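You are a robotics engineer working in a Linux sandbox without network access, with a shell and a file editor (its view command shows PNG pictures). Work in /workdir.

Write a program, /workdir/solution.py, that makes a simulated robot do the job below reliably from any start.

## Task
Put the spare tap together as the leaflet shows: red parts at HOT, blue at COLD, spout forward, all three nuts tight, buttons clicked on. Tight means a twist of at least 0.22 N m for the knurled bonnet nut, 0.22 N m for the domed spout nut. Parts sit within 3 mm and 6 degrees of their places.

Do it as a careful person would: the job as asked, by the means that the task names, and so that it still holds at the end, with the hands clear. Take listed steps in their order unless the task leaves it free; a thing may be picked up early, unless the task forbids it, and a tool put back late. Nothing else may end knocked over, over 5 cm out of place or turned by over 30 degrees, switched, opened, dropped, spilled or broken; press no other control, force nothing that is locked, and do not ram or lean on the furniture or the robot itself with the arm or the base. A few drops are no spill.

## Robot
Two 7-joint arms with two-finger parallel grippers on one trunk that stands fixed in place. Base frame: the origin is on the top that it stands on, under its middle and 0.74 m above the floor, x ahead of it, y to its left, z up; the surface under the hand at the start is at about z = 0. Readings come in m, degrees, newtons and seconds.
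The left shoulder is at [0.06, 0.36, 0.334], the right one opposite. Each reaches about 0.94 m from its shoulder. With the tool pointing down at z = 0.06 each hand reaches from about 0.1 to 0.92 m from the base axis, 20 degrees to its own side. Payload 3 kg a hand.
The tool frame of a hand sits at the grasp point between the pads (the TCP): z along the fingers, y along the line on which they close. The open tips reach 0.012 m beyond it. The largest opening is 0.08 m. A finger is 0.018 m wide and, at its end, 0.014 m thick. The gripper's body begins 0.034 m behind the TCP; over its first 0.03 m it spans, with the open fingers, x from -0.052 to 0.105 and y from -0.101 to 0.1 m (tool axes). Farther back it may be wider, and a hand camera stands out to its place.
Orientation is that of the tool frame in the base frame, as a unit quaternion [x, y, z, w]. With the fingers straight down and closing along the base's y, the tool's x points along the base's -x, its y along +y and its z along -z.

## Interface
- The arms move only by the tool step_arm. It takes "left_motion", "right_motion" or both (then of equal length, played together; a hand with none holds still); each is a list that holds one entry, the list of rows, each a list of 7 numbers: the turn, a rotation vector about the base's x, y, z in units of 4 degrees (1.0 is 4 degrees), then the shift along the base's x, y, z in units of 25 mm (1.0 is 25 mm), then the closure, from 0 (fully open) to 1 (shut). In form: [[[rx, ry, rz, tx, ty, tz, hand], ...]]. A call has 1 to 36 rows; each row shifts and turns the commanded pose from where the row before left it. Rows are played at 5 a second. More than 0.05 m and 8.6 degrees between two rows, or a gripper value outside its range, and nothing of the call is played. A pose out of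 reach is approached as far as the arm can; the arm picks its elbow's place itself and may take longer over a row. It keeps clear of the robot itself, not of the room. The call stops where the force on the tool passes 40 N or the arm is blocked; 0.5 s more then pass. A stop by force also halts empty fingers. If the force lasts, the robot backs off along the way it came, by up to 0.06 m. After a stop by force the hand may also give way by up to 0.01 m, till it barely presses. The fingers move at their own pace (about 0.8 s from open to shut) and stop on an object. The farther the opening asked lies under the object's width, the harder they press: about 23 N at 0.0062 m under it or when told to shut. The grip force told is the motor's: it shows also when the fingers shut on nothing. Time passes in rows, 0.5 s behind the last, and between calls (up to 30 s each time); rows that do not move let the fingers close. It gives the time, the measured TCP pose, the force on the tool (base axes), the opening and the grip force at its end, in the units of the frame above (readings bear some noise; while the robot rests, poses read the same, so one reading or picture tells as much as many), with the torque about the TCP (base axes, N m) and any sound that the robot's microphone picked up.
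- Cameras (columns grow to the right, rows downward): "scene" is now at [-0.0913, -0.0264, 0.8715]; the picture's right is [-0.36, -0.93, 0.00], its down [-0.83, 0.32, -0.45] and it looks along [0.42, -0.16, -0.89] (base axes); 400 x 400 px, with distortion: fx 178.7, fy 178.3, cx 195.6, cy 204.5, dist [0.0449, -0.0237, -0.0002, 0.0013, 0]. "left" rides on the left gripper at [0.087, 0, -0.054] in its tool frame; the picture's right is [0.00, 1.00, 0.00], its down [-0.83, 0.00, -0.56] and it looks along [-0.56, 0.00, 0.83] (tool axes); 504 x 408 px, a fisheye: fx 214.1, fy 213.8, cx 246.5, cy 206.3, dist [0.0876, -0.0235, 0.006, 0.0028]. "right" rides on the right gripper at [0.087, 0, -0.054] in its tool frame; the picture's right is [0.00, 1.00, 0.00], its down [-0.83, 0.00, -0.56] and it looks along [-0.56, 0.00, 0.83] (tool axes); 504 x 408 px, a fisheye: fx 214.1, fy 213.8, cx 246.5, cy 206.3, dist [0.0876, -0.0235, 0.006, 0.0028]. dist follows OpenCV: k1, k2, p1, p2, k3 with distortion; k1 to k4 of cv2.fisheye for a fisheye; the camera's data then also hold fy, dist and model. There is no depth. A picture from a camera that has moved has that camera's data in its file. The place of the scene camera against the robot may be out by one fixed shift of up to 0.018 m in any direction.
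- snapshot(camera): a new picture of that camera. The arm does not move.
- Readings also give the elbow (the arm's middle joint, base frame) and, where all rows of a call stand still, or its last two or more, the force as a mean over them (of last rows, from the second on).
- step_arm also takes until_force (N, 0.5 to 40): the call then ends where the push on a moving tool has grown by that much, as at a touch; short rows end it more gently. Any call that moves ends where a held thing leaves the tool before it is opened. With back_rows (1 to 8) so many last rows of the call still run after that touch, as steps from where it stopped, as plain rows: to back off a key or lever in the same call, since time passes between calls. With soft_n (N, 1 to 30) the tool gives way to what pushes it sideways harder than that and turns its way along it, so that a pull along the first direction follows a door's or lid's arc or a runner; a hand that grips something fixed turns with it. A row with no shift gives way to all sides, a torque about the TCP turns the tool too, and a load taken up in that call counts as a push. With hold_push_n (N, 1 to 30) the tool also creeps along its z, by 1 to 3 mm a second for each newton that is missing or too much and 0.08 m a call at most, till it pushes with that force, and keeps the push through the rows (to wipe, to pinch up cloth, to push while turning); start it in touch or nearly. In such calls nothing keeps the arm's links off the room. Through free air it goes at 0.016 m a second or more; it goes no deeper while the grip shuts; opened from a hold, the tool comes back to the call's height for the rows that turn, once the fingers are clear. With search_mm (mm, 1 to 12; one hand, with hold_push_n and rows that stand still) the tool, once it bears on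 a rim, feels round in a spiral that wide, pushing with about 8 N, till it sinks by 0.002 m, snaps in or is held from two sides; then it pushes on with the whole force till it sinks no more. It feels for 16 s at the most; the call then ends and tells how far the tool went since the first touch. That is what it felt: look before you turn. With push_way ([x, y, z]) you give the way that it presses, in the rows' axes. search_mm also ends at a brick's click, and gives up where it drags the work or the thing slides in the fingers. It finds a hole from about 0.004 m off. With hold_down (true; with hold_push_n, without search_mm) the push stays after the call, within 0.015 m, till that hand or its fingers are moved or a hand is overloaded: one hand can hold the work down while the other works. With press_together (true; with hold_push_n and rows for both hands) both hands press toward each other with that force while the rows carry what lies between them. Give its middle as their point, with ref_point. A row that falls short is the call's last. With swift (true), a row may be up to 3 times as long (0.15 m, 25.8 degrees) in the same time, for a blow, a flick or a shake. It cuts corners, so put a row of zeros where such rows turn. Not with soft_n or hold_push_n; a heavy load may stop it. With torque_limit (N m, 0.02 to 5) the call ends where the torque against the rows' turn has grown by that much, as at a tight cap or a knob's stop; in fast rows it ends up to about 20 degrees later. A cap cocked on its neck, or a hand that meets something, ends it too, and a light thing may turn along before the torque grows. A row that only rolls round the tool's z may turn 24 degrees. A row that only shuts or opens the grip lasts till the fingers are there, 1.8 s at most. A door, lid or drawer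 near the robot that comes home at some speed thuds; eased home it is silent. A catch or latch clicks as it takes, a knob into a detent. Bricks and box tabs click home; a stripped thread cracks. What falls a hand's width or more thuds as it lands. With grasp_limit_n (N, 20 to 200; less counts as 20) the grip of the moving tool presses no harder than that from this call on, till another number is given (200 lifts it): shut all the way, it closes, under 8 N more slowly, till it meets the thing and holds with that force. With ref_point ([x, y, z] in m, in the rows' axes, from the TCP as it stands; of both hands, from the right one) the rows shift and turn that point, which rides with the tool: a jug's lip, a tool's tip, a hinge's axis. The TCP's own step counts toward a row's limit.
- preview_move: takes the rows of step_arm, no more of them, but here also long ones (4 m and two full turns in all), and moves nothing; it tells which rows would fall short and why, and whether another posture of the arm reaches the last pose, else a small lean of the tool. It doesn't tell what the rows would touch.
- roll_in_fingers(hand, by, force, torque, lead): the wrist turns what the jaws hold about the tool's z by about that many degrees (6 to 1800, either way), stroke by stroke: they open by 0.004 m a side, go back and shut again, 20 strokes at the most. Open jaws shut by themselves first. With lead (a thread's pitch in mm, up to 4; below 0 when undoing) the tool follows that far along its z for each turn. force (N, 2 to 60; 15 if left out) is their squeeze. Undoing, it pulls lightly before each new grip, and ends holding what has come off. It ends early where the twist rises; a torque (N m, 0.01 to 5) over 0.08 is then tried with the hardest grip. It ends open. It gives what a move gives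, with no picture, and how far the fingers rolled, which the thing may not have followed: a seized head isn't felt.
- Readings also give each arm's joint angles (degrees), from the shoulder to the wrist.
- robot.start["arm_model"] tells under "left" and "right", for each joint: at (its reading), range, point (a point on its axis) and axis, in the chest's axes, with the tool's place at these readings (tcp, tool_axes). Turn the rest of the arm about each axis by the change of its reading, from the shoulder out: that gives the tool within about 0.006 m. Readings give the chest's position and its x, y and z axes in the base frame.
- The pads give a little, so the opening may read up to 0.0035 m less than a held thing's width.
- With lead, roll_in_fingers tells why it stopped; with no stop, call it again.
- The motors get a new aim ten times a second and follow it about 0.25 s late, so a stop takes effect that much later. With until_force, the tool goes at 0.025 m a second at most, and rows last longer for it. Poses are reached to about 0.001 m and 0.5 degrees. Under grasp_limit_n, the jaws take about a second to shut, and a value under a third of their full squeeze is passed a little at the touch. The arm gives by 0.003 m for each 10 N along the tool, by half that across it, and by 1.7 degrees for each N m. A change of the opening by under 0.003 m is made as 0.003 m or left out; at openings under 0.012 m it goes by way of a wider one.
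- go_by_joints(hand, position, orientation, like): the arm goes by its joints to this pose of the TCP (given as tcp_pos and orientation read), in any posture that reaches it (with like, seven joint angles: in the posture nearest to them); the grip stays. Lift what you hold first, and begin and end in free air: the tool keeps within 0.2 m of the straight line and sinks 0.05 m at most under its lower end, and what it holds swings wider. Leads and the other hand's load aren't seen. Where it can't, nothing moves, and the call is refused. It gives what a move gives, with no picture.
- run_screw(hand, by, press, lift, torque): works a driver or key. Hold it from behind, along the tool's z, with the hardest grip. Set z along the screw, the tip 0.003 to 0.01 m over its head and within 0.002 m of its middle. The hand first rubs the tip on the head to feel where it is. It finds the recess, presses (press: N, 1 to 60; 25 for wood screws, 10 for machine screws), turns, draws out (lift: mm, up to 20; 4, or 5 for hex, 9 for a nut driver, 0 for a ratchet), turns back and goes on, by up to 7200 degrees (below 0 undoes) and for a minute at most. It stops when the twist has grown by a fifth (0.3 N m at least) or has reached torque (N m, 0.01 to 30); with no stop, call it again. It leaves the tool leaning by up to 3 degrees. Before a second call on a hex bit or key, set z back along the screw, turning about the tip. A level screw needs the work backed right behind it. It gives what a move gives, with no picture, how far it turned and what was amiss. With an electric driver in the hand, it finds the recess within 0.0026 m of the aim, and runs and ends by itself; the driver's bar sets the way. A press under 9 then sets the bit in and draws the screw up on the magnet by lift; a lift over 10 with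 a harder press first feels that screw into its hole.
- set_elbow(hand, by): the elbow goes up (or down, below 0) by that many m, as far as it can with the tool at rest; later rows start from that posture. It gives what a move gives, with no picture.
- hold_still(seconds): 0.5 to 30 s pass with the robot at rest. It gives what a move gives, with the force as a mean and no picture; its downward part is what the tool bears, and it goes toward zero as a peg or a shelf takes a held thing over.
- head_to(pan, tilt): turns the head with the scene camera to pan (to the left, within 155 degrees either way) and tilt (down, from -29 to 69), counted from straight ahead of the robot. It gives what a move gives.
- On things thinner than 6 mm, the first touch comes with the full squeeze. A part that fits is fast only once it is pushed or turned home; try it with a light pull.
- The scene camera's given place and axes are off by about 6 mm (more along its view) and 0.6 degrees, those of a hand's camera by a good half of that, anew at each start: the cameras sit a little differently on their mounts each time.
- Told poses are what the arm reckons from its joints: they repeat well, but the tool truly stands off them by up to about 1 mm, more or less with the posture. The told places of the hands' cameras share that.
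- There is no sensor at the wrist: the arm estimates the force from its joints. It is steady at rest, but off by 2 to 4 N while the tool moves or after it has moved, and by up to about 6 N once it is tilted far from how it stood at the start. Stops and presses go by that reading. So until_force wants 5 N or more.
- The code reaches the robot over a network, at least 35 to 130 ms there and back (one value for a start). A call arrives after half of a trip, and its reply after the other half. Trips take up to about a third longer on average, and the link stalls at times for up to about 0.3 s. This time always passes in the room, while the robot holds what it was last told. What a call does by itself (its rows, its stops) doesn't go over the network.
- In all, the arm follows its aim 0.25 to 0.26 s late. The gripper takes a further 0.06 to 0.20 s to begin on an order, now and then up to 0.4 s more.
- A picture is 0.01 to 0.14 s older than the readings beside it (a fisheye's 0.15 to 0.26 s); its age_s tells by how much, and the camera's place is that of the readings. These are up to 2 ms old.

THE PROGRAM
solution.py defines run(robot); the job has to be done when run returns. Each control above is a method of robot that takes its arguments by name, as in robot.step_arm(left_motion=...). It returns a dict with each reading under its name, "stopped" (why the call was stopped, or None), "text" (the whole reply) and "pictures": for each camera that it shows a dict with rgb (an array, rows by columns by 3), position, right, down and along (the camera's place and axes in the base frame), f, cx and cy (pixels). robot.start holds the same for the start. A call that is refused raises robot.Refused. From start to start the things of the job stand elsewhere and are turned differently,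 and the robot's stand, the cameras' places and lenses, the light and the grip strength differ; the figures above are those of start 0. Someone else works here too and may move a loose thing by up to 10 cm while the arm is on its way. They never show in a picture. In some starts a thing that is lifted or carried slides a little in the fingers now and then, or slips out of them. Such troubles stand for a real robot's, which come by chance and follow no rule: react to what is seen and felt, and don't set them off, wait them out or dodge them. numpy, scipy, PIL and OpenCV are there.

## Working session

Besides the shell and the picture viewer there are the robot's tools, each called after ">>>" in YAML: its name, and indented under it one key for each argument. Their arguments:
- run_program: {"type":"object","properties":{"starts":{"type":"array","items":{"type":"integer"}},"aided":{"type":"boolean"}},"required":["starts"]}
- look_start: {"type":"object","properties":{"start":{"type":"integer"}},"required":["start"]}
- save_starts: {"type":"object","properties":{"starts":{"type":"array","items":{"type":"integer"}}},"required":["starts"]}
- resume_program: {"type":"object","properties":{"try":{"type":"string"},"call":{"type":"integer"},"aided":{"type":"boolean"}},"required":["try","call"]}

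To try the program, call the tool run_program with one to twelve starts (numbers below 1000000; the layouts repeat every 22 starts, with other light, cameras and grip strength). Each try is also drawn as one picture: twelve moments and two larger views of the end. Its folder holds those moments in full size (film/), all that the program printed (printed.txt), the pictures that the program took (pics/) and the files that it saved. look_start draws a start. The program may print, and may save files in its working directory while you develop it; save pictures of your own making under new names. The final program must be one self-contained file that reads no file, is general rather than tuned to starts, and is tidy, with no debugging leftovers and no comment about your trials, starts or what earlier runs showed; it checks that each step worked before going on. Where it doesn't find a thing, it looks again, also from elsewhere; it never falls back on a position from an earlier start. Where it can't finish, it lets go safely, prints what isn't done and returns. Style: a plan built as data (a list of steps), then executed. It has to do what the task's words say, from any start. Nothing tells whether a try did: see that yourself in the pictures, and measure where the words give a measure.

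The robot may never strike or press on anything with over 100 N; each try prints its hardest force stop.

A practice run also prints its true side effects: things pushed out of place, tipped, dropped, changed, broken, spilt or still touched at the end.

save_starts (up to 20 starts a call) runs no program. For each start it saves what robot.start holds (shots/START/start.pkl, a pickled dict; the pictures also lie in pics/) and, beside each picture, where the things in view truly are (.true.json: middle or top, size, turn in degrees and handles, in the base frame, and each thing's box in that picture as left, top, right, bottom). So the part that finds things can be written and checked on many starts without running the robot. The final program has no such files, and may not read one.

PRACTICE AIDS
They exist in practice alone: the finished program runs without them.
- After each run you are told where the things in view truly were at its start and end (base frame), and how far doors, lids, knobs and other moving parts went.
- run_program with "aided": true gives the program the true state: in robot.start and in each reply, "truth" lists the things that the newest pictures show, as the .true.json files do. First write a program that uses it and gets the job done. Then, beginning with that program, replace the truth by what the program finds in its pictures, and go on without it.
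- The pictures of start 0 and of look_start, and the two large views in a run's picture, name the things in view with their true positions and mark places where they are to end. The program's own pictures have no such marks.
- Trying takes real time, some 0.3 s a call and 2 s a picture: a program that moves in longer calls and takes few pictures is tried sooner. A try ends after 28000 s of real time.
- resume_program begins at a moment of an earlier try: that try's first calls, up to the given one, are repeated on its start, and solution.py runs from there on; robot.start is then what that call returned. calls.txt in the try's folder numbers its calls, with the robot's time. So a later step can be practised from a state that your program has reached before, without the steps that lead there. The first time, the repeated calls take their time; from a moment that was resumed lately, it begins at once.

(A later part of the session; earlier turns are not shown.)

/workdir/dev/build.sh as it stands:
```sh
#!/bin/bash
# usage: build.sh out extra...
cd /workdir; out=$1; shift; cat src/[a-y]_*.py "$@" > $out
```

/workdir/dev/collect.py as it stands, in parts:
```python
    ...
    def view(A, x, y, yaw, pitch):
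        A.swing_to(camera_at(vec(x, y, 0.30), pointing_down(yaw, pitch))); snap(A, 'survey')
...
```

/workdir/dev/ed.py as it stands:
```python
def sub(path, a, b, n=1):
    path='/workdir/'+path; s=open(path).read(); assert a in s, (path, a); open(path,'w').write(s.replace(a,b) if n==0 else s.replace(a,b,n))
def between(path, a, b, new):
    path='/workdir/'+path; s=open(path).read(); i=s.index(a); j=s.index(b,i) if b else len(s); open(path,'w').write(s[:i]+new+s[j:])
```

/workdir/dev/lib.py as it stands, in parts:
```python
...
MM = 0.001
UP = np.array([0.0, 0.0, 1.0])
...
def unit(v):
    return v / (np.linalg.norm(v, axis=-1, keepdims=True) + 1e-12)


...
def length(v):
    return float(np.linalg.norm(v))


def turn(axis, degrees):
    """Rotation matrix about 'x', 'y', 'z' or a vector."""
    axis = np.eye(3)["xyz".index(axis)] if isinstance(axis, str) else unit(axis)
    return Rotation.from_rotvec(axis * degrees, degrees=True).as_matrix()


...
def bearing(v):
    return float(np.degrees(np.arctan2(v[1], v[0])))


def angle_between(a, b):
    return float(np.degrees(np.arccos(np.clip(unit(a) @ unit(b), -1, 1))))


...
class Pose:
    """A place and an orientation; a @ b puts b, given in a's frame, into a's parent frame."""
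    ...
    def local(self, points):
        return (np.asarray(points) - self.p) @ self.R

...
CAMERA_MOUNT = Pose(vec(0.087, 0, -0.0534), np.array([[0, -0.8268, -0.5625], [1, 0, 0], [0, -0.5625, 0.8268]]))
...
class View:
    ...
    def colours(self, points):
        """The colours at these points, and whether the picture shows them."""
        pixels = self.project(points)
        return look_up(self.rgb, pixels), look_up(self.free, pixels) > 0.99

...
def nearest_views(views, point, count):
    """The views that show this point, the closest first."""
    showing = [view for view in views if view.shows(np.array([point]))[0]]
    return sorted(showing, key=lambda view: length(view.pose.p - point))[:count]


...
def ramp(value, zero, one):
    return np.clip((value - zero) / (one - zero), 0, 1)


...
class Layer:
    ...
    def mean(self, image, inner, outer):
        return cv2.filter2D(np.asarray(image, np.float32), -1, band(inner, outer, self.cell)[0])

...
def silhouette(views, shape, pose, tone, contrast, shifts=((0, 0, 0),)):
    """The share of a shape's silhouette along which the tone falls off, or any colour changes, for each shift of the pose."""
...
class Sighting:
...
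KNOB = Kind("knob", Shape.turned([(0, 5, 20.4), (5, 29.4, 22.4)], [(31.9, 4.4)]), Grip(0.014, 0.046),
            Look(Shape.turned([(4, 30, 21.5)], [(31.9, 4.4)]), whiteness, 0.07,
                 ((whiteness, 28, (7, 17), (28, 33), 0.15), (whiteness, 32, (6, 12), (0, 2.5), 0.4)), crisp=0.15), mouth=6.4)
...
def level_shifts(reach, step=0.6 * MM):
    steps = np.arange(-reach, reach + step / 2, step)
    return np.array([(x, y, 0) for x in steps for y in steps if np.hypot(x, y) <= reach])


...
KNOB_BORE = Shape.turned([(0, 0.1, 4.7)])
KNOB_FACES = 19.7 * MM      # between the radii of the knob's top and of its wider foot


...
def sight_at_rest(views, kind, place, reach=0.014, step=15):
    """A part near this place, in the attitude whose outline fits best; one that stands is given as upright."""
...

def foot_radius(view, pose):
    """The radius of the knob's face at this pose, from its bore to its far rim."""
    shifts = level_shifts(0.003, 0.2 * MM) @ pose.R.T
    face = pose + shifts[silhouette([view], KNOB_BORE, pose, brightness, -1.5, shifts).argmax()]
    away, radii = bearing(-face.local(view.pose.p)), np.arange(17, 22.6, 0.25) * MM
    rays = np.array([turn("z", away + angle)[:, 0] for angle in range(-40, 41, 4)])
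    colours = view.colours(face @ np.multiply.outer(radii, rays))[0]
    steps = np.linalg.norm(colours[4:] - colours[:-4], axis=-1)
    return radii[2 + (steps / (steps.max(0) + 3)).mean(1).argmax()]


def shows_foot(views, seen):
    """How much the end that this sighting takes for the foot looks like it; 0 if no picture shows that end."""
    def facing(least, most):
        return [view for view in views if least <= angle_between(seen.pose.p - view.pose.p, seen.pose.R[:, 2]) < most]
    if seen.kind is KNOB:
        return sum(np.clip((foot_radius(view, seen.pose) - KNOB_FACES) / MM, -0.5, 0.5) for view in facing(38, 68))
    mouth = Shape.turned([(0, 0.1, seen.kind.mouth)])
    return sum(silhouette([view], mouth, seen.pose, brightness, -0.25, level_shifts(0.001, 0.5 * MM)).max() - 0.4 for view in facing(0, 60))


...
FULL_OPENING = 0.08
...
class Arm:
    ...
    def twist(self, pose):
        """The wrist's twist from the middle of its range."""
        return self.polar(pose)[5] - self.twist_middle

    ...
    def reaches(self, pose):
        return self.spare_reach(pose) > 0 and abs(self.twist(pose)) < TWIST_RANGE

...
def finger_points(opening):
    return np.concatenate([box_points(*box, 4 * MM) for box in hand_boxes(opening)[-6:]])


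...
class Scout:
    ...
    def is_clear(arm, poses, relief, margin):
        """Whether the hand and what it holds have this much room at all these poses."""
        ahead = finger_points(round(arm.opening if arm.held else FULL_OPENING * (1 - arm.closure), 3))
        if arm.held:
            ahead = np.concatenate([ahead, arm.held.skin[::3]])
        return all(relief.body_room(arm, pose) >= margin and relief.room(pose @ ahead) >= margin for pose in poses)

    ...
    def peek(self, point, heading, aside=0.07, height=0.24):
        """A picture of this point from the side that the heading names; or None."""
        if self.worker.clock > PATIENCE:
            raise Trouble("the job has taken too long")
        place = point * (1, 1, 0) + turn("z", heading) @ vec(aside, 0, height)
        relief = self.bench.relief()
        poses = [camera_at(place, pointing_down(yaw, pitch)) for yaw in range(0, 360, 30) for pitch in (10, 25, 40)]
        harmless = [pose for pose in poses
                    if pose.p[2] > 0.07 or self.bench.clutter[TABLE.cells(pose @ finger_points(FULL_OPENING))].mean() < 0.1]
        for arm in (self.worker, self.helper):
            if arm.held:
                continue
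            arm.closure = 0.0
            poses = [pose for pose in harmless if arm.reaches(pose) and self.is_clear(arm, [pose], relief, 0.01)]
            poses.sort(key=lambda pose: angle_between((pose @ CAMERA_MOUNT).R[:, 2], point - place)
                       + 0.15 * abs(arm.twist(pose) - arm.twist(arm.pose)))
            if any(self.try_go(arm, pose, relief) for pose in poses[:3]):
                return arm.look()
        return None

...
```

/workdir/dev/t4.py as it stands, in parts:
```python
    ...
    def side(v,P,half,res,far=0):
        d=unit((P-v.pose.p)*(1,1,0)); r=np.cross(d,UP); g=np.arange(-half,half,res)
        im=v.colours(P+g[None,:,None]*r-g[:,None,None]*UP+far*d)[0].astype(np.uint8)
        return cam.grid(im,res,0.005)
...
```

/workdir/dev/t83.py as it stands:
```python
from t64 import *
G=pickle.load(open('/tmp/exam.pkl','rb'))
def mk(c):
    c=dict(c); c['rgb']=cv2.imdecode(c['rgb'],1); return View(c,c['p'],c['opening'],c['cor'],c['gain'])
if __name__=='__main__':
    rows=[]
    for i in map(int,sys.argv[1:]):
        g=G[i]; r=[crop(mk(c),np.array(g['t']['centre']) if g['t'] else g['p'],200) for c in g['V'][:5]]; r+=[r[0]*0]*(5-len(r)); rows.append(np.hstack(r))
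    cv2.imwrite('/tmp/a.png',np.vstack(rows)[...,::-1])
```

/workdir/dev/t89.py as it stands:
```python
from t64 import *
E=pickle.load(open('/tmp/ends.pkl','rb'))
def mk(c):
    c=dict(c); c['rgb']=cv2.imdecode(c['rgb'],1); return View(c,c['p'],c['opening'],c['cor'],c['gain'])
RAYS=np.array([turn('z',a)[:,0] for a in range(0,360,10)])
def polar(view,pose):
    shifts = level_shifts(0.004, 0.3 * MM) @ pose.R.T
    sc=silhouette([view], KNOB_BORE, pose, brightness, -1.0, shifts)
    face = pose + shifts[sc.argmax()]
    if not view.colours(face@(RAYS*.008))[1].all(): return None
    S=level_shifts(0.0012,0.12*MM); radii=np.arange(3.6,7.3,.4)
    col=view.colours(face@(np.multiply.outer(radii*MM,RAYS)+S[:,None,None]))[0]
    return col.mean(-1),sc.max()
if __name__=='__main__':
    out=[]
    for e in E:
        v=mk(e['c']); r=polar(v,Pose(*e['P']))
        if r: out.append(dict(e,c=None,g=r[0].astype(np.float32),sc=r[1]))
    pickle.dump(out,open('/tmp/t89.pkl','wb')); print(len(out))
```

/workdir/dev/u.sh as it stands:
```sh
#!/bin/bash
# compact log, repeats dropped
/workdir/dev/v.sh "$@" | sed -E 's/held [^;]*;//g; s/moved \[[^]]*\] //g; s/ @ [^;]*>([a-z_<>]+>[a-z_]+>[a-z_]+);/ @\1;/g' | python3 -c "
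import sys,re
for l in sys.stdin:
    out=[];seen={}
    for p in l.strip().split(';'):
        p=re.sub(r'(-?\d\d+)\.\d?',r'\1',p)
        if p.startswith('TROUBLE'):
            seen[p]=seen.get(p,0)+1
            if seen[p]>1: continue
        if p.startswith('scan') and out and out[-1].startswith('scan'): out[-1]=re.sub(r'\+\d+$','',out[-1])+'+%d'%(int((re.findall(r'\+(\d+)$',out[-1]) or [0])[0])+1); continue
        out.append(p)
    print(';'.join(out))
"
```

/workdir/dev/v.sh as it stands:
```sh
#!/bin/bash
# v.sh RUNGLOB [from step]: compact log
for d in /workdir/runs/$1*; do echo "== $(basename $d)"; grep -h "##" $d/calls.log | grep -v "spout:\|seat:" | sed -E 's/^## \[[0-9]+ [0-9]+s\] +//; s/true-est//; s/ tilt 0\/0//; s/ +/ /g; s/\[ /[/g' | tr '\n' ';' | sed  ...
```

```bash
cd /workdir/dev; export OMP_NUM_THREADS=1; cat > t93.py <<'EOF'
from t89 import *
def ragged(view,pose):
    shifts = level_shifts(0.004, 0.2 * MM) @ pose.R.T
    sc=silhouette([view], KNOB_BORE, pose, brightness, -1.0, shifts)
    face = pose + shifts[sc.argmax()]
    rays=np.array([turn('z',bearing(face.local(view.pose.p))+a)[:,0] for a in range(0,360,10)])
    col,ok=view.colours(face@np.multiply.outer(np.arange(2.5,7.5,.2)*MM,rays))
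    if not ok.all() or sc.max()<.25: return None
    g=col.mean(-1); dark,light=np.median(g[0]),np.median(g[-8:]); out=[]
    for lo,hi in ((.4,.6),(.3,.8)):
        w=np.minimum.accumulate(np.clip((hi-(g-dark)/(light-dark))/(hi-lo),0,1)); F=np.fft.rfft(w.sum(0)*.2)/18
        out+=[np.sqrt((abs(F[2:])**2).sum()),np.sqrt((abs(F[3:])**2).sum())-F[2].real]
    return out
G=collections.defaultdict(list)
for e in E:
    if e['a']<30: continue
    r=ragged(mk(e['c']),Pose(*e['P']))
    if r: G[(e['foot']^(e['run']=='048_start28' and e['tilt']>45),int(round(e['tilt']/90)*90),e['run'],tuple((e['P'][0][:2]*20).round()) if e['tilt']>45 else 0)].append((e['a'],e['d']*1000,*r))
np.set_printoptions(precision=2,suppress=True,linewidth=200)
up=[]
for k in sorted(G):
    A=np.array(G[k])
    if k[:2]==(0,0): up.append(A)
    else: print(k[:3],len(A),'a%.0f'%A[:,0].mean(),A[:5,2],A[:5,3],np.median(A[:,4:],0))
up=np.concatenate(up)
for lo,hi,d in ((30,52,150),(52,66,200)):
    s=(up[:,0]>=lo)&(up[:,0]<hi)&(up[:,1]<d); print(lo,hi,d,s.sum(),np.percentile(up[s,2:],[50,90,100],axis=0).T.ravel())
EOF
python t93.py
```

```text
(0, 90, '048_start28') 7 a52 [0.15 0.1  0.13 0.11 0.11] [0.19 0.07 0.16 0.1  0.16] [0.16 0.14]
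(0, 90, '048_start28') 1 a53 [0.15] [0.17] [0.17 0.18]
(0, 90, '049_start44') 4 a57 [0.24 0.16 0.42 0.57] [0.27 0.18 0.57 0.65] [0.31 0.39]
(0, 90, '049_start44') 1 a64 [0.11] [0.06] [0.12 0.03]
(0, 90, '049_start52') 4 a61 [0.33 0.25 0.22 0.24] [0.42 0.3  0.3  0.33] [0.28 0.35]
(0, 90, '049_start52') 9 a61 [0.77 0.19 0.18 0.32 0.2 ] [1.01 0.27 0.21 0.41 0.21] [0.27 0.33]
(0, 90, '049_start53') 1 a60 [0.1] [0.11] [0.09 0.09]
(0, 90, '049_start53') 1 a58 [0.26] [0.36] [0.3  0.42]
(1, 90, '045_start19') 1 a52 [0.24] [0.33] [0.24 0.33]
(1, 90, '045_start19') 1 a52 [1.07] [1.43] [1.09 1.46]
(1, 90, '048_start28') 8 a52 [0.72 0.61 0.66 0.58 0.7 ] [0.89 0.8  0.83 0.79 0.86] [0.68 0.89]
(1, 90, '049_start44') 1 a53 [0.67] [0.88] [0.74 0.99]
(1, 90, '049_start44') 1 a56 [1.02] [1.18] [1.06 1.23]
(1, 90, '049_start44') 2 a56 [1.11 1.08] [1.4  1.45] [1.12 1.47]
(1, 90, '049_start52') 8 a61 [0.63 0.66 0.75 0.65 0.77] [0.76 0.79 0.88 0.77 0.97] [0.68 0.8 ]
(1, 90, '049_start52') 1 a54 [0.22] [0.3] [0.23 0.31]
(1, 90, '049_start53') 1 a59 [1.07] [1.24] [1.17 1.35]
(1, 90, '049_start53') 1 a61 [0.58] [0.67] [0.59 0.67]
(1, 180, '042_start17') 1 a45 [0.48] [0.66] [0.5  0.69]
(1, 180, '049_start44') 1 a37 [0.27] [0.37] [0.29 0.4 ]
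(1, 180, '049_start52') 4 a45 [0.26 0.47 0.48 0.39] [0.35 0.51 0.67 0.43] [0.45 0.49]
(1, 180, '049_start52') 5 a45 [0.28 0.31 0.4  0.48 0.51] [0.33 0.37 0.53 0.67 0.68] [0.42 0.55]
(1, 180, '049_start53') 4 a45 [0.28 0.46 0.48 0.37] [0.35 0.64 0.67 0.51] [0.43 0.6 ]
30 52 150 63 [0.08 0.14 0.37 0.08 0.12 0.16 0.08 0.16 0.39 0.07 0.1  0.15]
52 66 200 32 [0.11 0.16 0.21 0.14 0.18 0.29 0.1  0.19 0.23 0.11 0.15 0.26]
```

```bash
cd /workdir; cat > /tmp/e4.py <<'EOF'
from ed import *
D='src/d_tumbled.py'; I='src/i_scout.py'
sub(D,'''KNOB_FACES = 19.7 * MM      # between the radii of the knob's top and of its wider foot
''','')
between(D,'def foot_radius','def shows_foot','''def countersunk(view, pose):
    """How much the knob's bore at this pose looks countersunk, as it is at the foot: ragged, and lit on its far side."""
    shifts = level_shifts(0.004, 0.2 * MM) @ pose.R.T
    scores = silhouette([view], KNOB_BORE, pose, brightness, -1.0, shifts)
    face = pose + shifts[scores.argmax()]
    rays = np.array([turn("z", bearing(face.local(view.pose.p)) + angle)[:, 0] for angle in range(0, 360, 10)])
    colours, shown = view.colours(face @ np.multiply.outer(np.arange(2.5, 7.5, 0.2) * MM, rays))
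    grey = colours.mean(-1)
    dark, light = np.median(grey[0]), np.median(grey[-8:])
    if not shown.all() or scores.max() < 0.25 or light <= dark:
        return 0.0
    radii = 0.2 * np.minimum.accumulate(ramp((grey - dark) / (light - dark), 0.6, 0.4)).sum(0)
    waves = np.fft.rfft(radii) / 18
    return float(np.clip(3 * (length(waves[3:]) - waves[2].real - 0.25), -0.5, 0.5))


''')
sub(D,'sum(np.clip((foot_radius(view, seen.pose) - KNOB_FACES) / MM, -0.5, 0.5) for view in facing(38, 68))','sum(countersunk(view, seen.pose) for view in facing(33, 66))')
between(I,'''        for arm in (self.worker, self.helper):
            if arm.held:''','''            if any(self.try_go''','''
        def poor_sight(pose):
            camera = (pose @ CAMERA_MOUNT).p
            fingers = pose @ finger_points(FULL_OPENING)
            nearest = fingers[(unit(fingers - camera) @ (point - camera)).argmax()]
            return (angle_between((pose @ CAMERA_MOUNT).R[:, 2], point - camera)
                    + 0.06 / aside * 50 * ramp(angle_between(nearest - camera, point - camera), 14, 4))
        for arm in (self.worker, self.helper):
            if arm.held:
                continue
            arm.closure = 0.0
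            poses = [pose for pose in harmless if arm.reaches(pose) and self.is_clear(arm, [pose], relief, 0.01)]
            poses.sort(key=lambda pose: poor_sight(pose) + 0.15 * abs(arm.twist(pose) - arm.twist(arm.pose)))
''')
sub(I,'''            camera = (pose @ CAMERA_MOUNT).p
            fingers = pose @ finger_points(FULL_OPENING)
            nearest = fingers[(unit(fingers - camera) @ (point - camera)).argmax()]
            return (angle_between((pose @ CAMERA_MOUNT).R[:, 2], point - camera)
                    + 0.06 / aside * 50 * ramp(angle_between(nearest - camera, point - camera), 14, 4))
''','''            sight, fingers = point - place, pose @ finger_points(FULL_OPENING) - place
            past_a_finger = angle_between(fingers[(unit(fingers) @ sight).argmax()], sight)
            return angle_between((pose @ CAMERA_MOUNT).R[:, 2], sight) + 35 * ramp(past_a_finger, 14, 4)
''')
EOF
PYTHONPATH=dev python /tmp/e4.py; dev/build.sh dev/lib.py; grep -n "def ramp" -A4 src/*.py; cd dev; export OMP_NUM_THREADS=1; cat > t94.py <<'EOF'
from t83 import *
for i,g in enumerate(G):
    if g['kind']!='knob' or not g['t'] or i%2!=int(sys.argv[1]): continue
    V=[mk(c) for c in g['V']]; place=g['p']*(1,1,0); V=nearest_views(V,place+UP*.01,5)
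    s=sight_at_rest(V,KNOB,place,.024,8); f=replace(s,pose=s.pose@Pose(UP*KNOB.height,turn('x',180)))
    print(i,g['t']['tilt'],g['t']['yaw']-90,'%.2f'%s.score,'tilt %.0f b %.0f'%(angle_between(s.pose.R[:,2],UP),bearing(s.pose.R[:,2])),'as is %.2f flipped %.2f'%(shows_foot(V,s),shows_foot(V,f)))
EOF
python t94.py 0 & python t94.py 1 > /tmp/o1; wait; cat /tmp/o1
```

```text
src/b_view.py:159:def ramp(value, zero, one):
src/b_view.py-160-    return np.clip((value - zero) / (one - zero), 0, 1)
src/b_view.py-161-
src/b_view.py-162-
src/b_view.py-163-def brass(rgb):
12 0 -40.0 0.87 tilt 0 b 0 as is 0.00 flipped -1.44
14 90 -179.0 0.64 tilt 90 b -0 as is 0.50 flipped -0.15
16 90 -122.0 0.85 tilt 90 b -120 as is 0.50 flipped -0.38
38 90 -112.0 0.87 tilt 90 b -113 as is 0.50 flipped -0.25
40 0 -254.0 0.83 tilt 0 b 0 as is 0.00 flipped -0.87
42 90 -90.0 0.83 tilt 90 b 89 as is 0.50 flipped 0.18
92 90 -150.0 0.82 tilt 90 b 32 as is -0.50 flipped 0.50
94 180 -222.0 0.77 tilt 0 b 0 as is 0.00 flipped 1.22
96 90 60.0 0.87 tilt 90 b 57 as is 0.50 flipped 0.11
9 0 6.0 0.84 tilt 0 b 0 as is 0.00 flipped -0.87
13 90 -179.0 0.66 tilt 90 b -1 as is 0.50 flipped 0.00
15 90 -179.0 0.63 tilt 90 b -177 as is 0.00 flipped 0.50
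39 90 -104.0 0.77 tilt 90 b -105 as is 0.50 flipped 0.50
41 180 48.0 0.82 tilt 0 b 0 as is 0.00 flipped 0.00
43 180 -255.0 0.75 tilt 0 b 0 as is 0.00 flipped 1.32
45 90 29.0 0.71 tilt 90 b 30 as is 0.50 flipped 0.42
93 180 -222.0 0.77 tilt 0 b 0 as is 0.00 flipped 1.31
97 0 3.0 0.83 tilt 0 b 0 as is 0.00 flipped -0.95
```

```bash
cd /workdir; sed -i 's/waves\[2\].real - 0.25), -0.5, 0.5))/waves[2].real - 0.25), -0.5, 1.5))/' src/d_tumbled.py; dev/build.sh dev/lib.py; cd dev; sed -n 1,57p fake.py | cut -c1-220; export OMP_NUM_THREADS=1 OPENBLAS_NUM_THREADS=1; time timeout 500 python fake.py 16 2>&1 | tail -8 | cut -c1-600
```

```text
from data import *
import lib
Arm.grips=lambda s:True
class Fake:
    class Refused(Exception): pass
    def __init__(s,start):
        s.start=start; s.st=dict(start); s.n=0; s.rows=0
    def set_elbow(s,**k): return dict(s.st,text='')
    def preview_move(s,**k): return {'text':''}
    def step_arm(s,**k):
        s.n+=1
        for side in('left','right'):
            if side+'_motion' in k:
                p=np.array(s.st[side+'_tcp_pos']); R=Rotation.from_quat(s.st[side+'_orientation'])
                for r in k[side+'_motion'][0]:
                    assert length(r[3:6])*0.025<0.0501 and (length(r[:3])*4<8.6 or length(r[:2])<0.05),r
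                    p=p+np.array(r[3:6])*0.025; R=Rotation.from_rotvec(np.array(r[:3])*4,degrees=True)*R; s.rows+=1
                s.st[side+'_tcp_pos']=p; s.st[side+'_orientation']=R.as_quat(); s.st[side+'_opening']=0.08*(1-r[6])
        return dict(s.st,stopped='t' if 'torque_limit' in k else None,text='heard: snap')
class F(Fitter):
    def look_closely(s,arm,seen,relief):
        P=arm.polar(arm.pose); a=s.A[0]; print(arm.side[0],seen.kind.name.split()[-1],*(seen.pose.p[:2]*1000).round().astype(int),'L%.0f c%.0f'%(length(P[3:5]),a.cost)+(' SHOVE%s'%(a.shove[:2]*1000).round() if a.shove is
    def come_down(s,seen,A): s.A=A; return super().come_down(seen,A)
    def look_for(s,seen):
        if seen.score<.38: print('look',end=';'); return
        if seen not in s.bench.loose: seen.score=.9; s.bench.loose.append(seen)
    def scan(s,p,h=0): return []
    def find(s,kind,count=1):
        f=[x for x in s.bench.sightings(kind) if x.score>.38][:count]
        if not f: print('MISSING',kind.name,end=';')
        return f or [Sighting(kind,Pose(vec(.4,-.65,0)))]
    def sight_port(s,st,axis): return axis
    def line_up(s,axis,R,h): s.worker.move(Pose(axis+UP*h,R)@s.worker.held.pose.inverse()); return axis
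    def confirm(s,*a): pass
    def screw(s,*a): pass
    def sight_fitted_spout(s,sp):
        if not all(s.peek(sp.middle,h,.1) for h in (100,260)): print('NOPEEK',end=';')
    def swing(s,sp,a): print('swing%.0f'%a,end=';'); super().swing(sp,a)
    def hand_over(s,g): t=super().hand_over(g); gr=t.held.pose.inverse(); print(' pass',t.side[0],round(TUBE.local(gr.p)[0]*1000),round(roll_round_tube(gr)),end=';'); return t
    @staticmethod
    def check_grip(a): pass
class V0:
    tool=Pose(np.zeros(3))
    def blank(s,p): pass
Arm.look=lambda s:V0()

import os
def setup(s):
    f=F(Fake(pickle.load(open(f'/workdir/shots/{s%22}/start.pkl','rb')))); f.helper,f.worker=f.arms; f.sweep(); path=f'/workdir/dev/bench{s}.pkl'
    if not os.path.exists(path):
        V,tap,T,C=scene(s); W=[v for v in V if v.tag in('survey','calib')]
        b=Bench(tap,f.arms,W); b.take_stock(W); N=lambda L:[(x.kind.name,x.pose.p,x.pose.R,x.score) for x in L]
        pickle.dump(dict(tap=(tap.p,tap.R),fixtures=b.fixtures.astype(np.float16),clutter=b.clutter.astype(np.float16),loose=N(b.loose)),open(path,'wb'))
    st=pickle.load(open(path,'rb'))
    b=f.bench=Bench.__new__(Bench); b.tap=Pose(*st['tap']); b.fixtures=st['fixtures'].astype(np.float32); b.clutter=st['clutter'].astype(np.float32)
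    X=TABLE.xy[...,0]-b.tap.p[0]; i=TABLE.cells(b.tap.p+vec(.25,0,0))[0]; band=(X>0.255)&(X<.283)&(b.fixtures>0.8)&(TABLE.xy[...,1]-b.tap.p[1]>-.528)
    b.fixtures=np.where(band,b.fixtures[i][None,:]*(b.fixtures[i][None,:]<.8),b.fixtures)
START 16: ||||||r nut 97 60 L50 c14;||||||r ring 191 -243 L30 c9;|r spout 322 -380 L5 c9;||||| 33s
real	0m34.257s
user	0m34.050s
sys	0m0.172s
```

```bash
cd /workdir; cp -r src /tmp/src_ctx12a; dev/build.sh solution.py dev/log.py dev/r1.py; cat dev/r1.py
```

```text
_run = run
def run(robot):
    global SPY
    SPY = Spy(robot)
    try: _run(SPY)
    except Exception: say(SPY.step, brief(), quiet=False)
    say('end', quiet=False)
```

>>> run_program:
  starts: [38,39,41,34,27,57]
  aided: true

```text
start 38: the program ran to its end; ended at 1201 s after 870 calls; force stops 0; side effects: none; picture: runs/050_start38/film.png
truly, at the start (base frame, m): rubber valve seat middle [0.267, 0.134, 0.006], turned 150.0 degrees; acrylic knob middle [0.145, -0.16, 0.016], turned -108.0 degrees; rubber valve seat middle [0.276, 0.026, 0.006], turned -20.0 degrees; blue cartridge middle [0.316, 0.242, 0.03], turned 133.0 degrees; acrylic knob middle [0.353, 0.047, 0.016], turned 96.0 degrees; spray diverter middle [0.379, 0.12, 0.017], turned 12.0 degrees; nylon bearing ring middle [0.191, -0.242, 0.004], turned 140.0 degrees; nylon bearing ring middle [0.224, -0.151, 0.004], turned 158.0 degrees; swivel spout middle [0.388, -0.324, 0.036], turned 131.0 degrees; knurled bonnet nut middle [0.095, 0.061, 0.008], turned -90.0 degrees; red index button middle [0.257, -0.225, 0.005], turned -45.0 degrees; knurled bonnet nut middle [0.347, 0.167, 0.008], turned 82.0 degrees; blue index button middle [0.298, -0.155, 0.005],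 turned -149.0 degrees; domed spout nut middle [0.51, 0.168, 0.013], turned 9.0 degrees; tap leaflet middle [0.579, -0.15, 0.133], turned -90.0 degrees; can opener leaflet middle [0.579, 0.44, 0.133], turned -90.0 degrees
truly, at the end (base frame, m): rubber valve seat middle [0.39, -0.252, 0.042], turned 108.0 degrees; acrylic knob middle [0.39, -0.252, 0.086], turned -156.0 degrees; rubber valve seat middle [0.39, -0.048, 0.042], turned -40.0 degrees; blue cartridge middle [0.39, -0.252, 0.078], turned 86.0 degrees; acrylic knob middle [0.39, -0.047, 0.086], turned 100.0 degrees; spray diverter middle [0.39, -0.15, 0.097], turned -15.0 degrees; nylon bearing ring middle [0.39, -0.15, 0.054], turned 147.0 degrees; nylon bearing ring middle [0.391, -0.15, 0.092], turned -144.0 degrees; swivel spout middle [0.31, -0.15, 0.094], turned -90.0 degrees; knurled bonnet nut middle [0.39, -0.252, 0.06], turned 26.0 degrees; red index button middle [0.39, -0.048, 0.107], turned -12.0 degrees; knurled bonnet nut middle [0.39, -0.048, 0.06], turned -171.0 degrees; blue index button middle [0.39, -0.252, 0.107], turned -136.0 degrees; domed spout nut middle [0.39, -0.15, 0.109], turned 1.0 degrees; can opener shell middle [0.26, 0.608, 0.054], turned -90.0 degrees; iron foot weight middle [0.4, 0.6, 0.016], turned 0.0 degrees
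The tap is assembled.
[870 1201s] end

start 39: the program ran to its end; ended at 1496 s after 1046 calls; force stops 1, the hardest at 40 N; side effects: none; picture: runs/050_start39/film.png
truly, at the start (base frame, m): rubber valve seat middle [0.281, 0.051, 0.006], turned 156.0 degrees; acrylic knob middle [0.226, -0.197, 0.016], turned 94.0 degrees; rubber valve seat middle [0.506, 0.175, 0.006], turned -154.0 degrees; blue cartridge middle [0.214, 0.217, 0.03], turned 163.0 degrees; acrylic knob middle [0.375, 0.118, 0.016], turned 114.0 degrees; spray diverter middle [0.176, 0.096, 0.017], turned 127.0 degrees; nylon bearing ring middle [0.107, -0.237, 0.004], turned 3.0 degrees; nylon bearing ring middle [0.261, -0.099, 0.004], turned 76.0 degrees; swivel spout middle [0.277, -0.357, 0.032], turned -29.0 degrees; knurled bonnet nut middle [0.301, 0.165, 0.008], turned 50.0 degrees; red index button middle [0.306, -0.165, 0.005], turned -55.0 degrees; knurled bonnet nut middle [0.34, 0.039, 0.008], turned -114.0 degrees; blue index button middle [0.299, -0.269, 0.005], turned -175.0 degrees; domed spout nut middle [0.576, 0.111, 0.013], turned 1.0 degrees; tap leaflet middle [0.564, -0.156, 0.133], turned -87.0 degrees; micro switch block middle [0.385, 0.32, 0.012], turned -90.0 degrees
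truly, at the end (base frame, m): acrylic knob middle [0.39, -0.047, 0.086], turned 97.0 degrees; blue cartridge middle [0.39, -0.252, 0.078], turned 106.0 degrees; acrylic knob middle [0.39, -0.252, 0.086], turned 77.0 degrees; nylon bearing ring middle [0.39, -0.15, 0.054], turned -13.0 degrees; swivel spout middle [0.31, -0.151, 0.094], turned -89.0 degrees; knurled bonnet nut middle [0.39, -0.252, 0.06], turned -7.0 degrees; blue index button middle [0.39, -0.252, 0.107], turned 118.0 degrees; domed spout nut middle [0.39, -0.15, 0.109], turned 138.0 degrees; can opener shell middle [0.26, 0.608, 0.054], turned -90.0 degrees; iron foot weight middle [0.4, 0.6, 0.016], turned 0.0 degrees; pump leaflet middle [0.579, -0.728, 0.133], turned -90.0 degrees; percolator leaflet middle [0.579, -0.952, 0.523], turned -90.0 degrees; spout rest middle [0.303, -0.395, 0.023], turned -90.0 degrees
The tap is assembled.
[1046 1496s] end

start 41: the program ran to its end; ended at 1283 s after 888 calls; force stops 1, the hardest at 40 N; side effects: none; picture: runs/050_start41/film.png
truly, at the start (base frame, m): rubber valve seat middle [0.259, -0.278, 0.006], turned 63.0 degrees; red cartridge middle [0.305, -0.297, 0.03], turned 141.0 degrees; acrylic knob middle [0.352, -0.083, 0.016], turned -117.0 degrees; rubber valve seat middle [0.412, 0.119, 0.006], turned -18.0 degrees; blue cartridge middle [0.277, 0.07, 0.03], turned -117.0 degrees; acrylic knob middle [0.483, 0.05, 0.016], turned 7.0 degrees; spray diverter middle [0.336, -0.208, 0.017], turned -30.0 degrees; nylon bearing ring middle [0.228, -0.375, 0.004], turned -91.0 degrees; nylon bearing ring middle [0.172, -0.191, 0.004], turned -79.0 degrees; swivel spout middle [0.3, -0.523, 0.03], turned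 124.0 degrees; knurled bonnet nut middle [0.114, 0.016, 0.008], turned 119.0 degrees; red index button middle [0.346, -0.253, 0.005], turned -92.0 degrees; knurled bonnet nut middle [0.335, 0.0, 0.008], turned -62.0 degrees; blue index button middle [0.354, -0.397, 0.005], turned 91.0 degrees; domed spout nut middle [0.559, 0.021, 0.013], turned -14.0 degrees; tap leaflet middle [0.611, -0.248, 0.133], turned -93.0 degrees
truly, at the end (base frame, m): rubber valve seat middle [0.44, -0.352, 0.042], turned 90.0 degrees; red cartridge middle [0.44, -0.148, 0.078], turned 172.0 degrees; acrylic knob middle [0.44, -0.148, 0.086], turned -135.0 degrees; rubber valve seat middle [0.441, -0.148, 0.042], turned -45.0 degrees; blue cartridge middle [0.441, -0.352, 0.078], turned 176.0 degrees; acrylic knob middle [0.441, -0.351, 0.086], turned -40.0 degrees; spray diverter middle [0.44, -0.25, 0.097], turned -17.0 degrees; nylon bearing ring middle [0.441, -0.25, 0.092], turned -34.0 degrees; nylon bearing ring middle [0.44, -0.25, 0.054], turned -87.0 degrees; swivel spout middle [0.36, -0.252, 0.094], turned -89.0 degrees; red index button middle [0.44, -0.148, 0.107], turned -40.0 degrees; knurled bonnet nut middle [0.44, -0.352, 0.06], turned -34.0 degrees; blue index button middle [0.441, -0.352, 0.107], turned 82.0 degrees; domed spout nut middle [0.44, -0.25, 0.109], turned 75.0 degrees; can opener shell middle [0.31, 0.508, 0.054], turned -90.0 degrees; spout rest middle [0.353, -0.495, 0.023], turned -90.0 degrees
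The tap is assembled.
[888 1282s] end

start 34: the program ran to its end; ended at 1239 s after 897 calls; force stops 0; side effects: none; picture: runs/050_start34/film.png
truly, at the start (base frame, m): rubber valve seat middle [0.151, 0.02, 0.006], turned 167.0 degrees; acrylic knob middle [0.353, 0.063, 0.016], turned 80.0 degrees; rubber valve seat middle [0.248, 0.076, 0.006], turned 95.0 degrees; blue cartridge middle [0.185, -0.185, 0.03], turned -1.0 degrees; acrylic knob middle [0.425, 0.009, 0.016], turned -100.0 degrees; spray diverter middle [0.48, -0.002, 0.017], turned -171.0 degrees; nylon bearing ring middle [0.325, -0.076, 0.004], turned 149.0 degrees; nylon bearing ring middle [0.32, -0.169, 0.004], turned 138.0 degrees; swivel spout middle [0.37, -0.397, 0.032], turned -67.0 degrees; knurled bonnet nut middle [0.153, -0.03, 0.008], turned 54.0 degrees; red index button middle [0.322, -0.241, 0.005], turned -66.0 degrees; knurled bonnet nut middle [0.363, 0.191, 0.008], turned 46.0 degrees; blue index button middle [0.364, -0.306, 0.005], turned -70.0 degrees; domed spout nut middle [0.479, 0.119, 0.013], turned 144.0 degrees; tap leaflet middle [0.629, -0.2, 0.133], turned -90.0 degrees; micro switch block middle [0.435, 0.27, 0.012], turned -90.0 degrees
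truly, at the end (base frame, m): acrylic knob middle [0.44, -0.302, 0.086], turned 33.0 degrees; blue cartridge middle [0.44, -0.302, 0.078], turned -37.0 degrees; acrylic knob middle [0.44, -0.098, 0.086], turned -126.0 degrees; spray diverter middle [0.439, -0.2, 0.097], turned -158.0 degrees; nylon bearing ring middle [0.44, -0.2, 0.092], turned 109.0 degrees; nylon bearing ring middle [0.44, -0.2, 0.054], turned 88.0 degrees; swivel spout middle [0.36, -0.2, 0.094], turned -91.0 degrees; knurled bonnet nut middle [0.44, -0.302, 0.06], turned 41.0 degrees; red index button middle [0.44, -0.098, 0.107], turned -33.0 degrees; knurled bonnet nut middle [0.44, -0.098, 0.06], turned 129.0 degrees; blue index button middle [0.44, -0.302, 0.107], turned -27.0 degrees; domed spout nut middle [0.44, -0.2, 0.109], turned 172.0 degrees; can opener shell middle [0.31, 0.558, 0.054], turned -90.0 degrees; iron foot weight middle [0.45, 0.55, 0.016], turned 0.0 degrees; spout rest middle [0.351, -0.445, 0.023], turned -90.0 degrees
Trouble: the right arm was stopped: stopped in row 5 (right hand): the held thing left the tool; the commanded pose is now the measured one.
The tap is assembled.
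[897 1239s] end

start 27: the program ran to its end; ended at 1277 s after 892 calls; force stops 1, the hardest at 40 N; side effects: none; picture: runs/050_start27/film.png
truly, at the start (base frame, m): rubber valve seat middle [0.304, 0.07, 0.006], turned 167.0 degrees; red cartridge middle [0.237, 0.111, 0.03], turned 160.0 degrees; acrylic knob middle [0.077, -0.165, 0.016], turned 84.0 degrees; rubber valve seat middle [0.296, -0.01, 0.006], turned 4.0 degrees; blue cartridge middle [0.399, 0.13, 0.03], turned -3.0 degrees; acrylic knob middle [0.288, -0.071, 0.016], turned -149.0 degrees; spray diverter middle [0.237, 0.194, 0.017], turned -7.0 degrees; nylon bearing ring middle [0.156, -0.152, 0.004], turned 76.0 degrees; nylon bearing ring middle [0.198, -0.262, 0.004], turned 11.0 degrees; swivel spout middle [0.256, -0.348, 0.029], turned 179.0 degrees; knurled bonnet nut middle [0.136, 0.112, 0.008], turned 93.0 degrees; red index button middle [0.245, -0.143, 0.005], turned -40.0 degrees; knurled bonnet nut middle [0.343, 0.249, 0.008], turned -145.0 degrees; blue index button middle [0.314, -0.217, 0.005], turned 23.0 degrees; domed spout nut middle [0.368, 0.069, 0.013], turned -62.0 degrees; tap leaflet middle [0.565, -0.152, 0.133], turned -94.0 degrees
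truly, at the end (base frame, m): acrylic knob middle [0.39, -0.047, 0.086], turned 100.0 degrees; blue cartridge middle [0.39, -0.252, 0.078], turned -40.0 degrees; acrylic knob middle [0.39, -0.252, 0.086], turned 141.0 degrees; nylon bearing ring middle [0.391, -0.15, 0.092], turned -22.0 degrees; swivel spout middle [0.31, -0.151, 0.094], turned -90.0 degrees; knurled bonnet nut middle [0.39, -0.252, 0.06], turned -58.0 degrees; domed spout nut middle [0.39, -0.15, 0.109], turned 68.0 degrees; iron foot weight middle [0.4, 0.6, 0.016], turned 0.0 degrees; pump leaflet middle [0.579, -0.727, 0.133], turned -90.0 degrees; percolator leaflet middle [0.579, -0.952, 0.523], turned -90.0 degrees
The tap is assembled.
[892 1277s] end

start 57: the program ran to its end; ended at 896 s after 502 calls; force stops 0; side effects: none; picture: runs/050_start57/film.png
truly, at the start (base frame, m): rubber valve seat middle [0.469, 0.042, 0.006], turned 37.0 degrees; red cartridge middle [0.146, -0.22, 0.03], turned -28.0 degrees; acrylic knob middle [0.392, 0.036, 0.016], turned -90.0 degrees; rubber valve seat middle [0.142, -0.267, 0.006], turned -132.0 degrees; blue cartridge middle [0.169, 0.026, 0.03], turned 51.0 degrees; acrylic knob middle [0.234, 0.074, 0.016], turned 110.0 degrees; spray diverter middle [0.341, -0.022, 0.017], turned -141.0 degrees; nylon bearing ring middle [0.139, -0.039, 0.004], turned -77.0 degrees; nylon bearing ring middle [0.203, -0.208, 0.004], turned 71.0 degrees; swivel spout middle [0.233, -0.406, 0.027], turned -9.0 degrees; knurled bonnet nut middle [0.115, 0.086, 0.008], turned -7.0 degrees; red index button middle [0.337, -0.299, 0.005], turned -4.0 degrees; knurled bonnet nut middle [0.309, 0.042, 0.008], turned -34.0 degrees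; blue index button middle [0.379, -0.284, 0.005], turned 66.0 degrees; domed spout nut middle [0.505, 0.097, 0.013], turned 119.0 degrees; tap leaflet middle [0.625, -0.187, 0.133], turned -90.0 degrees
truly, at the end (base frame, m): red cartridge middle [0.146, -0.22, 0.03], turned -28.0 degrees; acrylic knob middle [0.392, 0.036, 0.016], turned -90.0 degrees; blue cartridge middle [0.169, 0.026, 0.03], turned 51.0 degrees; acrylic knob middle [0.234, 0.074, 0.016], turned 110.0 degrees; spray diverter middle [0.341, -0.022, 0.017], turned -141.0 degrees; nylon bearing ring middle [0.139, -0.039, 0.004], turned -77.0 degrees; nylon bearing ring middle [0.311, 0.116, 0.004], turned 71.0 degrees; swivel spout middle [0.233, -0.406, 0.027], turned -9.0 degrees; knurled bonnet nut middle [0.115, 0.086, 0.008], turned -7.0 degrees; red index button middle [0.337, -0.299, 0.005], turned -4.0 degrees; knurled bonnet nut middle [0.309, 0.042, 0.008], turned -34.0 degrees; blue index button middle [0.379, -0.284, 0.005], turned 66.0 degrees; domed spout nut middle [0.505, 0.097, 0.013], turned 119.0 degrees; can opener shell middle [0.31, 0.558, 0.054], turned -90.0 degrees; iron foot weight middle [0.45, 0.55, 0.016], turned 0.0 degrees; spout rest middle [0.288, -0.432, 0.023], turned -92.0 degrees
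Trouble: the hand met something over the blue button.
Trouble: the rubber seat is not between the fingers as it should be.
Trouble: no arm finds a way to the rubber seat.
Trouble: no arm finds a way to the rubber seat.
Trouble: no arm finds a way to the rubber seat.
Trouble: no arm finds a way to the rubber seat.
Trouble: no arm finds a way to the rubber seat.
Trouble: no arm finds a way to the rubber seat.
Not done: rubber seat at COLD.
Not done: red cartridge at HOT.
Not done: blue cartridge at COLD.
Not done: bonnet nut at HOT.
Not done: bonnet nut at COLD.
Not done: knob at HOT.
Not done: knob at COLD.
Not done: red button at HOT.
Not done: blue button at COLD.
Not done: diverter on the post.
Not done: bearing ring on the post.
Not done: spout on the post.
Not done: spout facing forward.
Not done: bearing ring on the post.
Not done: domed nut on the post.
Not done: spout facing forward.
[502 896s] end
```

```bash
cd /workdir; dev/u.sh 050_start57 | cut -c1-1500; for s in 39 41 27; do echo == $s; grep -B2 -A1 "stopped in row" runs/050_start$s/calls.log | grep -B2 -A1 "passed 40\|force on\|40 N" | cut -c1-220 | head -8; done; grep -h "stopped" runs/050_start39/calls.log | sed 's/.*stopped/stopped/; s/row [0-9]*//' | sort | uniq -c
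```

```text
== 050_start57
tap [440 -200 0. ] -0.1 [array([-1.6, -2.3, 0.6, -5.7, -1.2, 0.9]), array([5. , 0. , -6. , -0.9, -0.4, 1.5])];scan [379 -284 4.6];
0 rubber seat at HOT;close blue button [379 -285] right lean10 None;scan [379 -285 4.6];close blue button [379 -283] right lean10 None;TROUBLE the hand met something over the blue button @move_aside>take>come_down;
0 rubber seat at HOT;close bearing ring [203 -208] right lean30 0.98 [-0.2 -0.7 0. ];set aside bearing ring [312 116 0.];close rubber seat [470 41] right lean0 0.90 [-1.8 0.6 0. ];port [0.1 0.4];foot -0.1 [0.4 0.8 1.5] ;done [-0.1 0.9 0. ];
1 rubber seat at COLD;close rubber seat [142 -267] right lean50 0.79 [-0.1 0.4 0. ];c71 unsuited;TROUBLE the rubber seat is not between the fingers as it should be @fetch>take>check_grip;scan [142 -267 45]+1;examined rubber seat 0.32 [188 -423 8.7] -> None;traced rubber seat [142 -267 40 ] [(0.84, array([141, -270, 5.]), False)] truly [(array([140, -268, 6.]), 0)] ;
1 rubber seat at COLD;examined rubber seat 0.84 [141 -269 5.3] -> 0.69 [-0.8 0.2 0. ];close rubber seat [140 -268] right lean54 0.80 [-0.6 -0.2 0. ];c18 SHOVE unsuited;scan [193 -215 5.3];examined rubber seat 0.86 [140 -268 5.3] -> 0.80 [-0.8 0.8 0. ];close rubber seat [140 -268] left lean45 0.82 [-0.2 0.1 0. ];c19 SHOVE unsuited;scan [204 -231 5.3];examined rubber seat 0.87 [140 -267 5.3] -> 0.79 [-0.1 0.1 0. ];close rubber seat [140 -268] right lean45 0.76 [0.1 0.6 0. ];c28 SHOVE unsuited;scan [174 -233 5.3];examined rubber seat 0.87 [141 -267 5.3] -> 0.77 [-0.1 0.1 0. ];examined rubber seat 0.78 [255 -63 5.3] -> 0.78 [-114 -203 0. ];TROUBLE no arm finds a way to the rubber seat @fetch>take>come_down;
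1 rubber seat at COLD;TROUBLE no arm finds a way to the rubber seat @fetch>take>come_down;
1 rubber seat at COLD;TROUBLE no arm finds a way to the rubber seat @fetch>take>come_down;
1 rubber seat at COLD;TROUBLE no arm finds a way to the rubber seat @fetch>take>come_down;
1 rubber seat at COLD;TROUBLE no arm finds a way to the rubber seat @fetch>take>come_down;
1 rubber seat at COLD;TROUBLE no arm finds a way to the rubber seat @fetch>take>come_down;end;

== 39
152 232 set_aside r 24 rz26 dz-6.4 c1.00  [ 343.4 -556.8   60.2] F [-1.  -0.3 -1.4] Tz0.00 op17.4 gf44  
153 234 set_aside r 9 rz0 dz-34.0 c1.00 {'until_force': 6} [ 343.3 -556.8   26.4] F [-0.1 -1.6 -0.5] Tz-0.02 op17.4 gf44  
154 236 set_aside r 7 rz0 dz-8.0 c1.00 {'until_force': 6} [ 342.7 -556.5   21.1] F [-0.3 -1.3  0. ] Tz0.07 op17.4 gf44 ['stopped in row 7 (right hand): the force on the tool changed'] 
155 237 set_aside r 1 rz0 dz0.0 c0.65  [ 344.1 -556.6   22.5] F [ 3.2 -0.1  4.3] Tz0.11 op27.9 gf0  
--
206 set_elbow {'hand': 'right', 'by': 0.3} []
207 323 set_aside r 9 rz0 dz-33.2 c1.00 {'until_force': 6} [248.8 115.5  19.2] F [ 0.7 -0.8  1.8] Tz-0.02 op36.7 gf44  
208 325 set_aside r 7 rz0 dz-8.0 c1.00 {'until_force': 6} [248.6 115.   12.8] F [ 0.5 -0.5  0.2] Tz-0.04 op36.7 gf43 ['stopped in row 7 (right hand): the force on the tool changed'] 
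== 41
## [124 207s]   port [ 0.2 -0.4]
125 208 lower r 3 rz0 dz-22.0 c1.00  [ 439.8 -147.8   85.3] F [ 0.1 -0.9  1.4] Tz0.09 op14.4 gf18  
126 210 lower r 11 rz0 dz-15.2 c1.00 {'until_force': np.float64(6.0)} [ 440.1 -147.8   74.2] F [ 0.  -0.4  1. ] Tz0.07 op14.4 gf17 ['stopped in row 10 (right hand): the force on the tool passed'] 
## [126 210s]   foot 0.2 [ 0.  -0.4  1. ] 
--
## [162 255s]   port [-0.4 -0.4]
163 256 lower r 3 rz0 dz-22.0 c1.00  [ 439.3 -350.4   87.7] F [-0.6 -0.6  1.3] Tz0.06 op14.4 gf17  
164 258 lower r 11 rz0 dz-15.2 c1.00 {'until_force': np.float64(6.0)} [ 439.6 -349.9   80.4] F [-0.6 -0.8  0.6] Tz0.01 op14.4 gf17 ['stopped in row 7 (right hand): the force on the tool changed'] 
== 27
## [133 205s]   port [ 0.5 -0.4]
134 206 lower r 3 rz-0 dz-22.0 c1.00  [388.8 -48.   85.8] F [ 0.3 -0.4  0. ] Tz0.07 op13.9 gf24  
135 209 lower r 11 rz0 dz-15.2 c1.00 {'until_force': np.float64(6.0)} [389.4 -48.1  74.2] F [0.1 0.4 0.5] Tz0.18 op13.9 gf24 ['stopped in row 11 (right hand): the force on the tool change'] 
## [135 209s]   foot 0.2 [0.1 0.4 0.5] 
--
## [168 243s]   port [0.  0.3]
169 244 lower r 3 rz0 dz-22.0 c1.00  [ 388.8 -252.2   85. ] F [ 2.2 -0.7 -0.5] Tz0.11 op14.5 gf15  
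170 247 lower r 11 rz0 dz-15.2 c1.00 {'until_force': np.float64(6.0)} [ 389.4 -252.6   74.1] F [ 0.7 -1.4  0.2] Tz0.19 op14.5 gf16 ['stopped in row 9 (right hand): the force on the tool passed '] 
      1 stopped in  (left hand): the force on the tool changed '] 
     10 stopped in  (right hand): the force on the tool change'] 
     10 stopped in  (right hand): the force on the tool changed'] 
      1 stopped in  (right hand): the force on the tool passed'] 
      2 stopped in  (right hand): the torque grew by the amoun'] 
      7 stopped in  (right hand): the torque grew by the amount'] 
```

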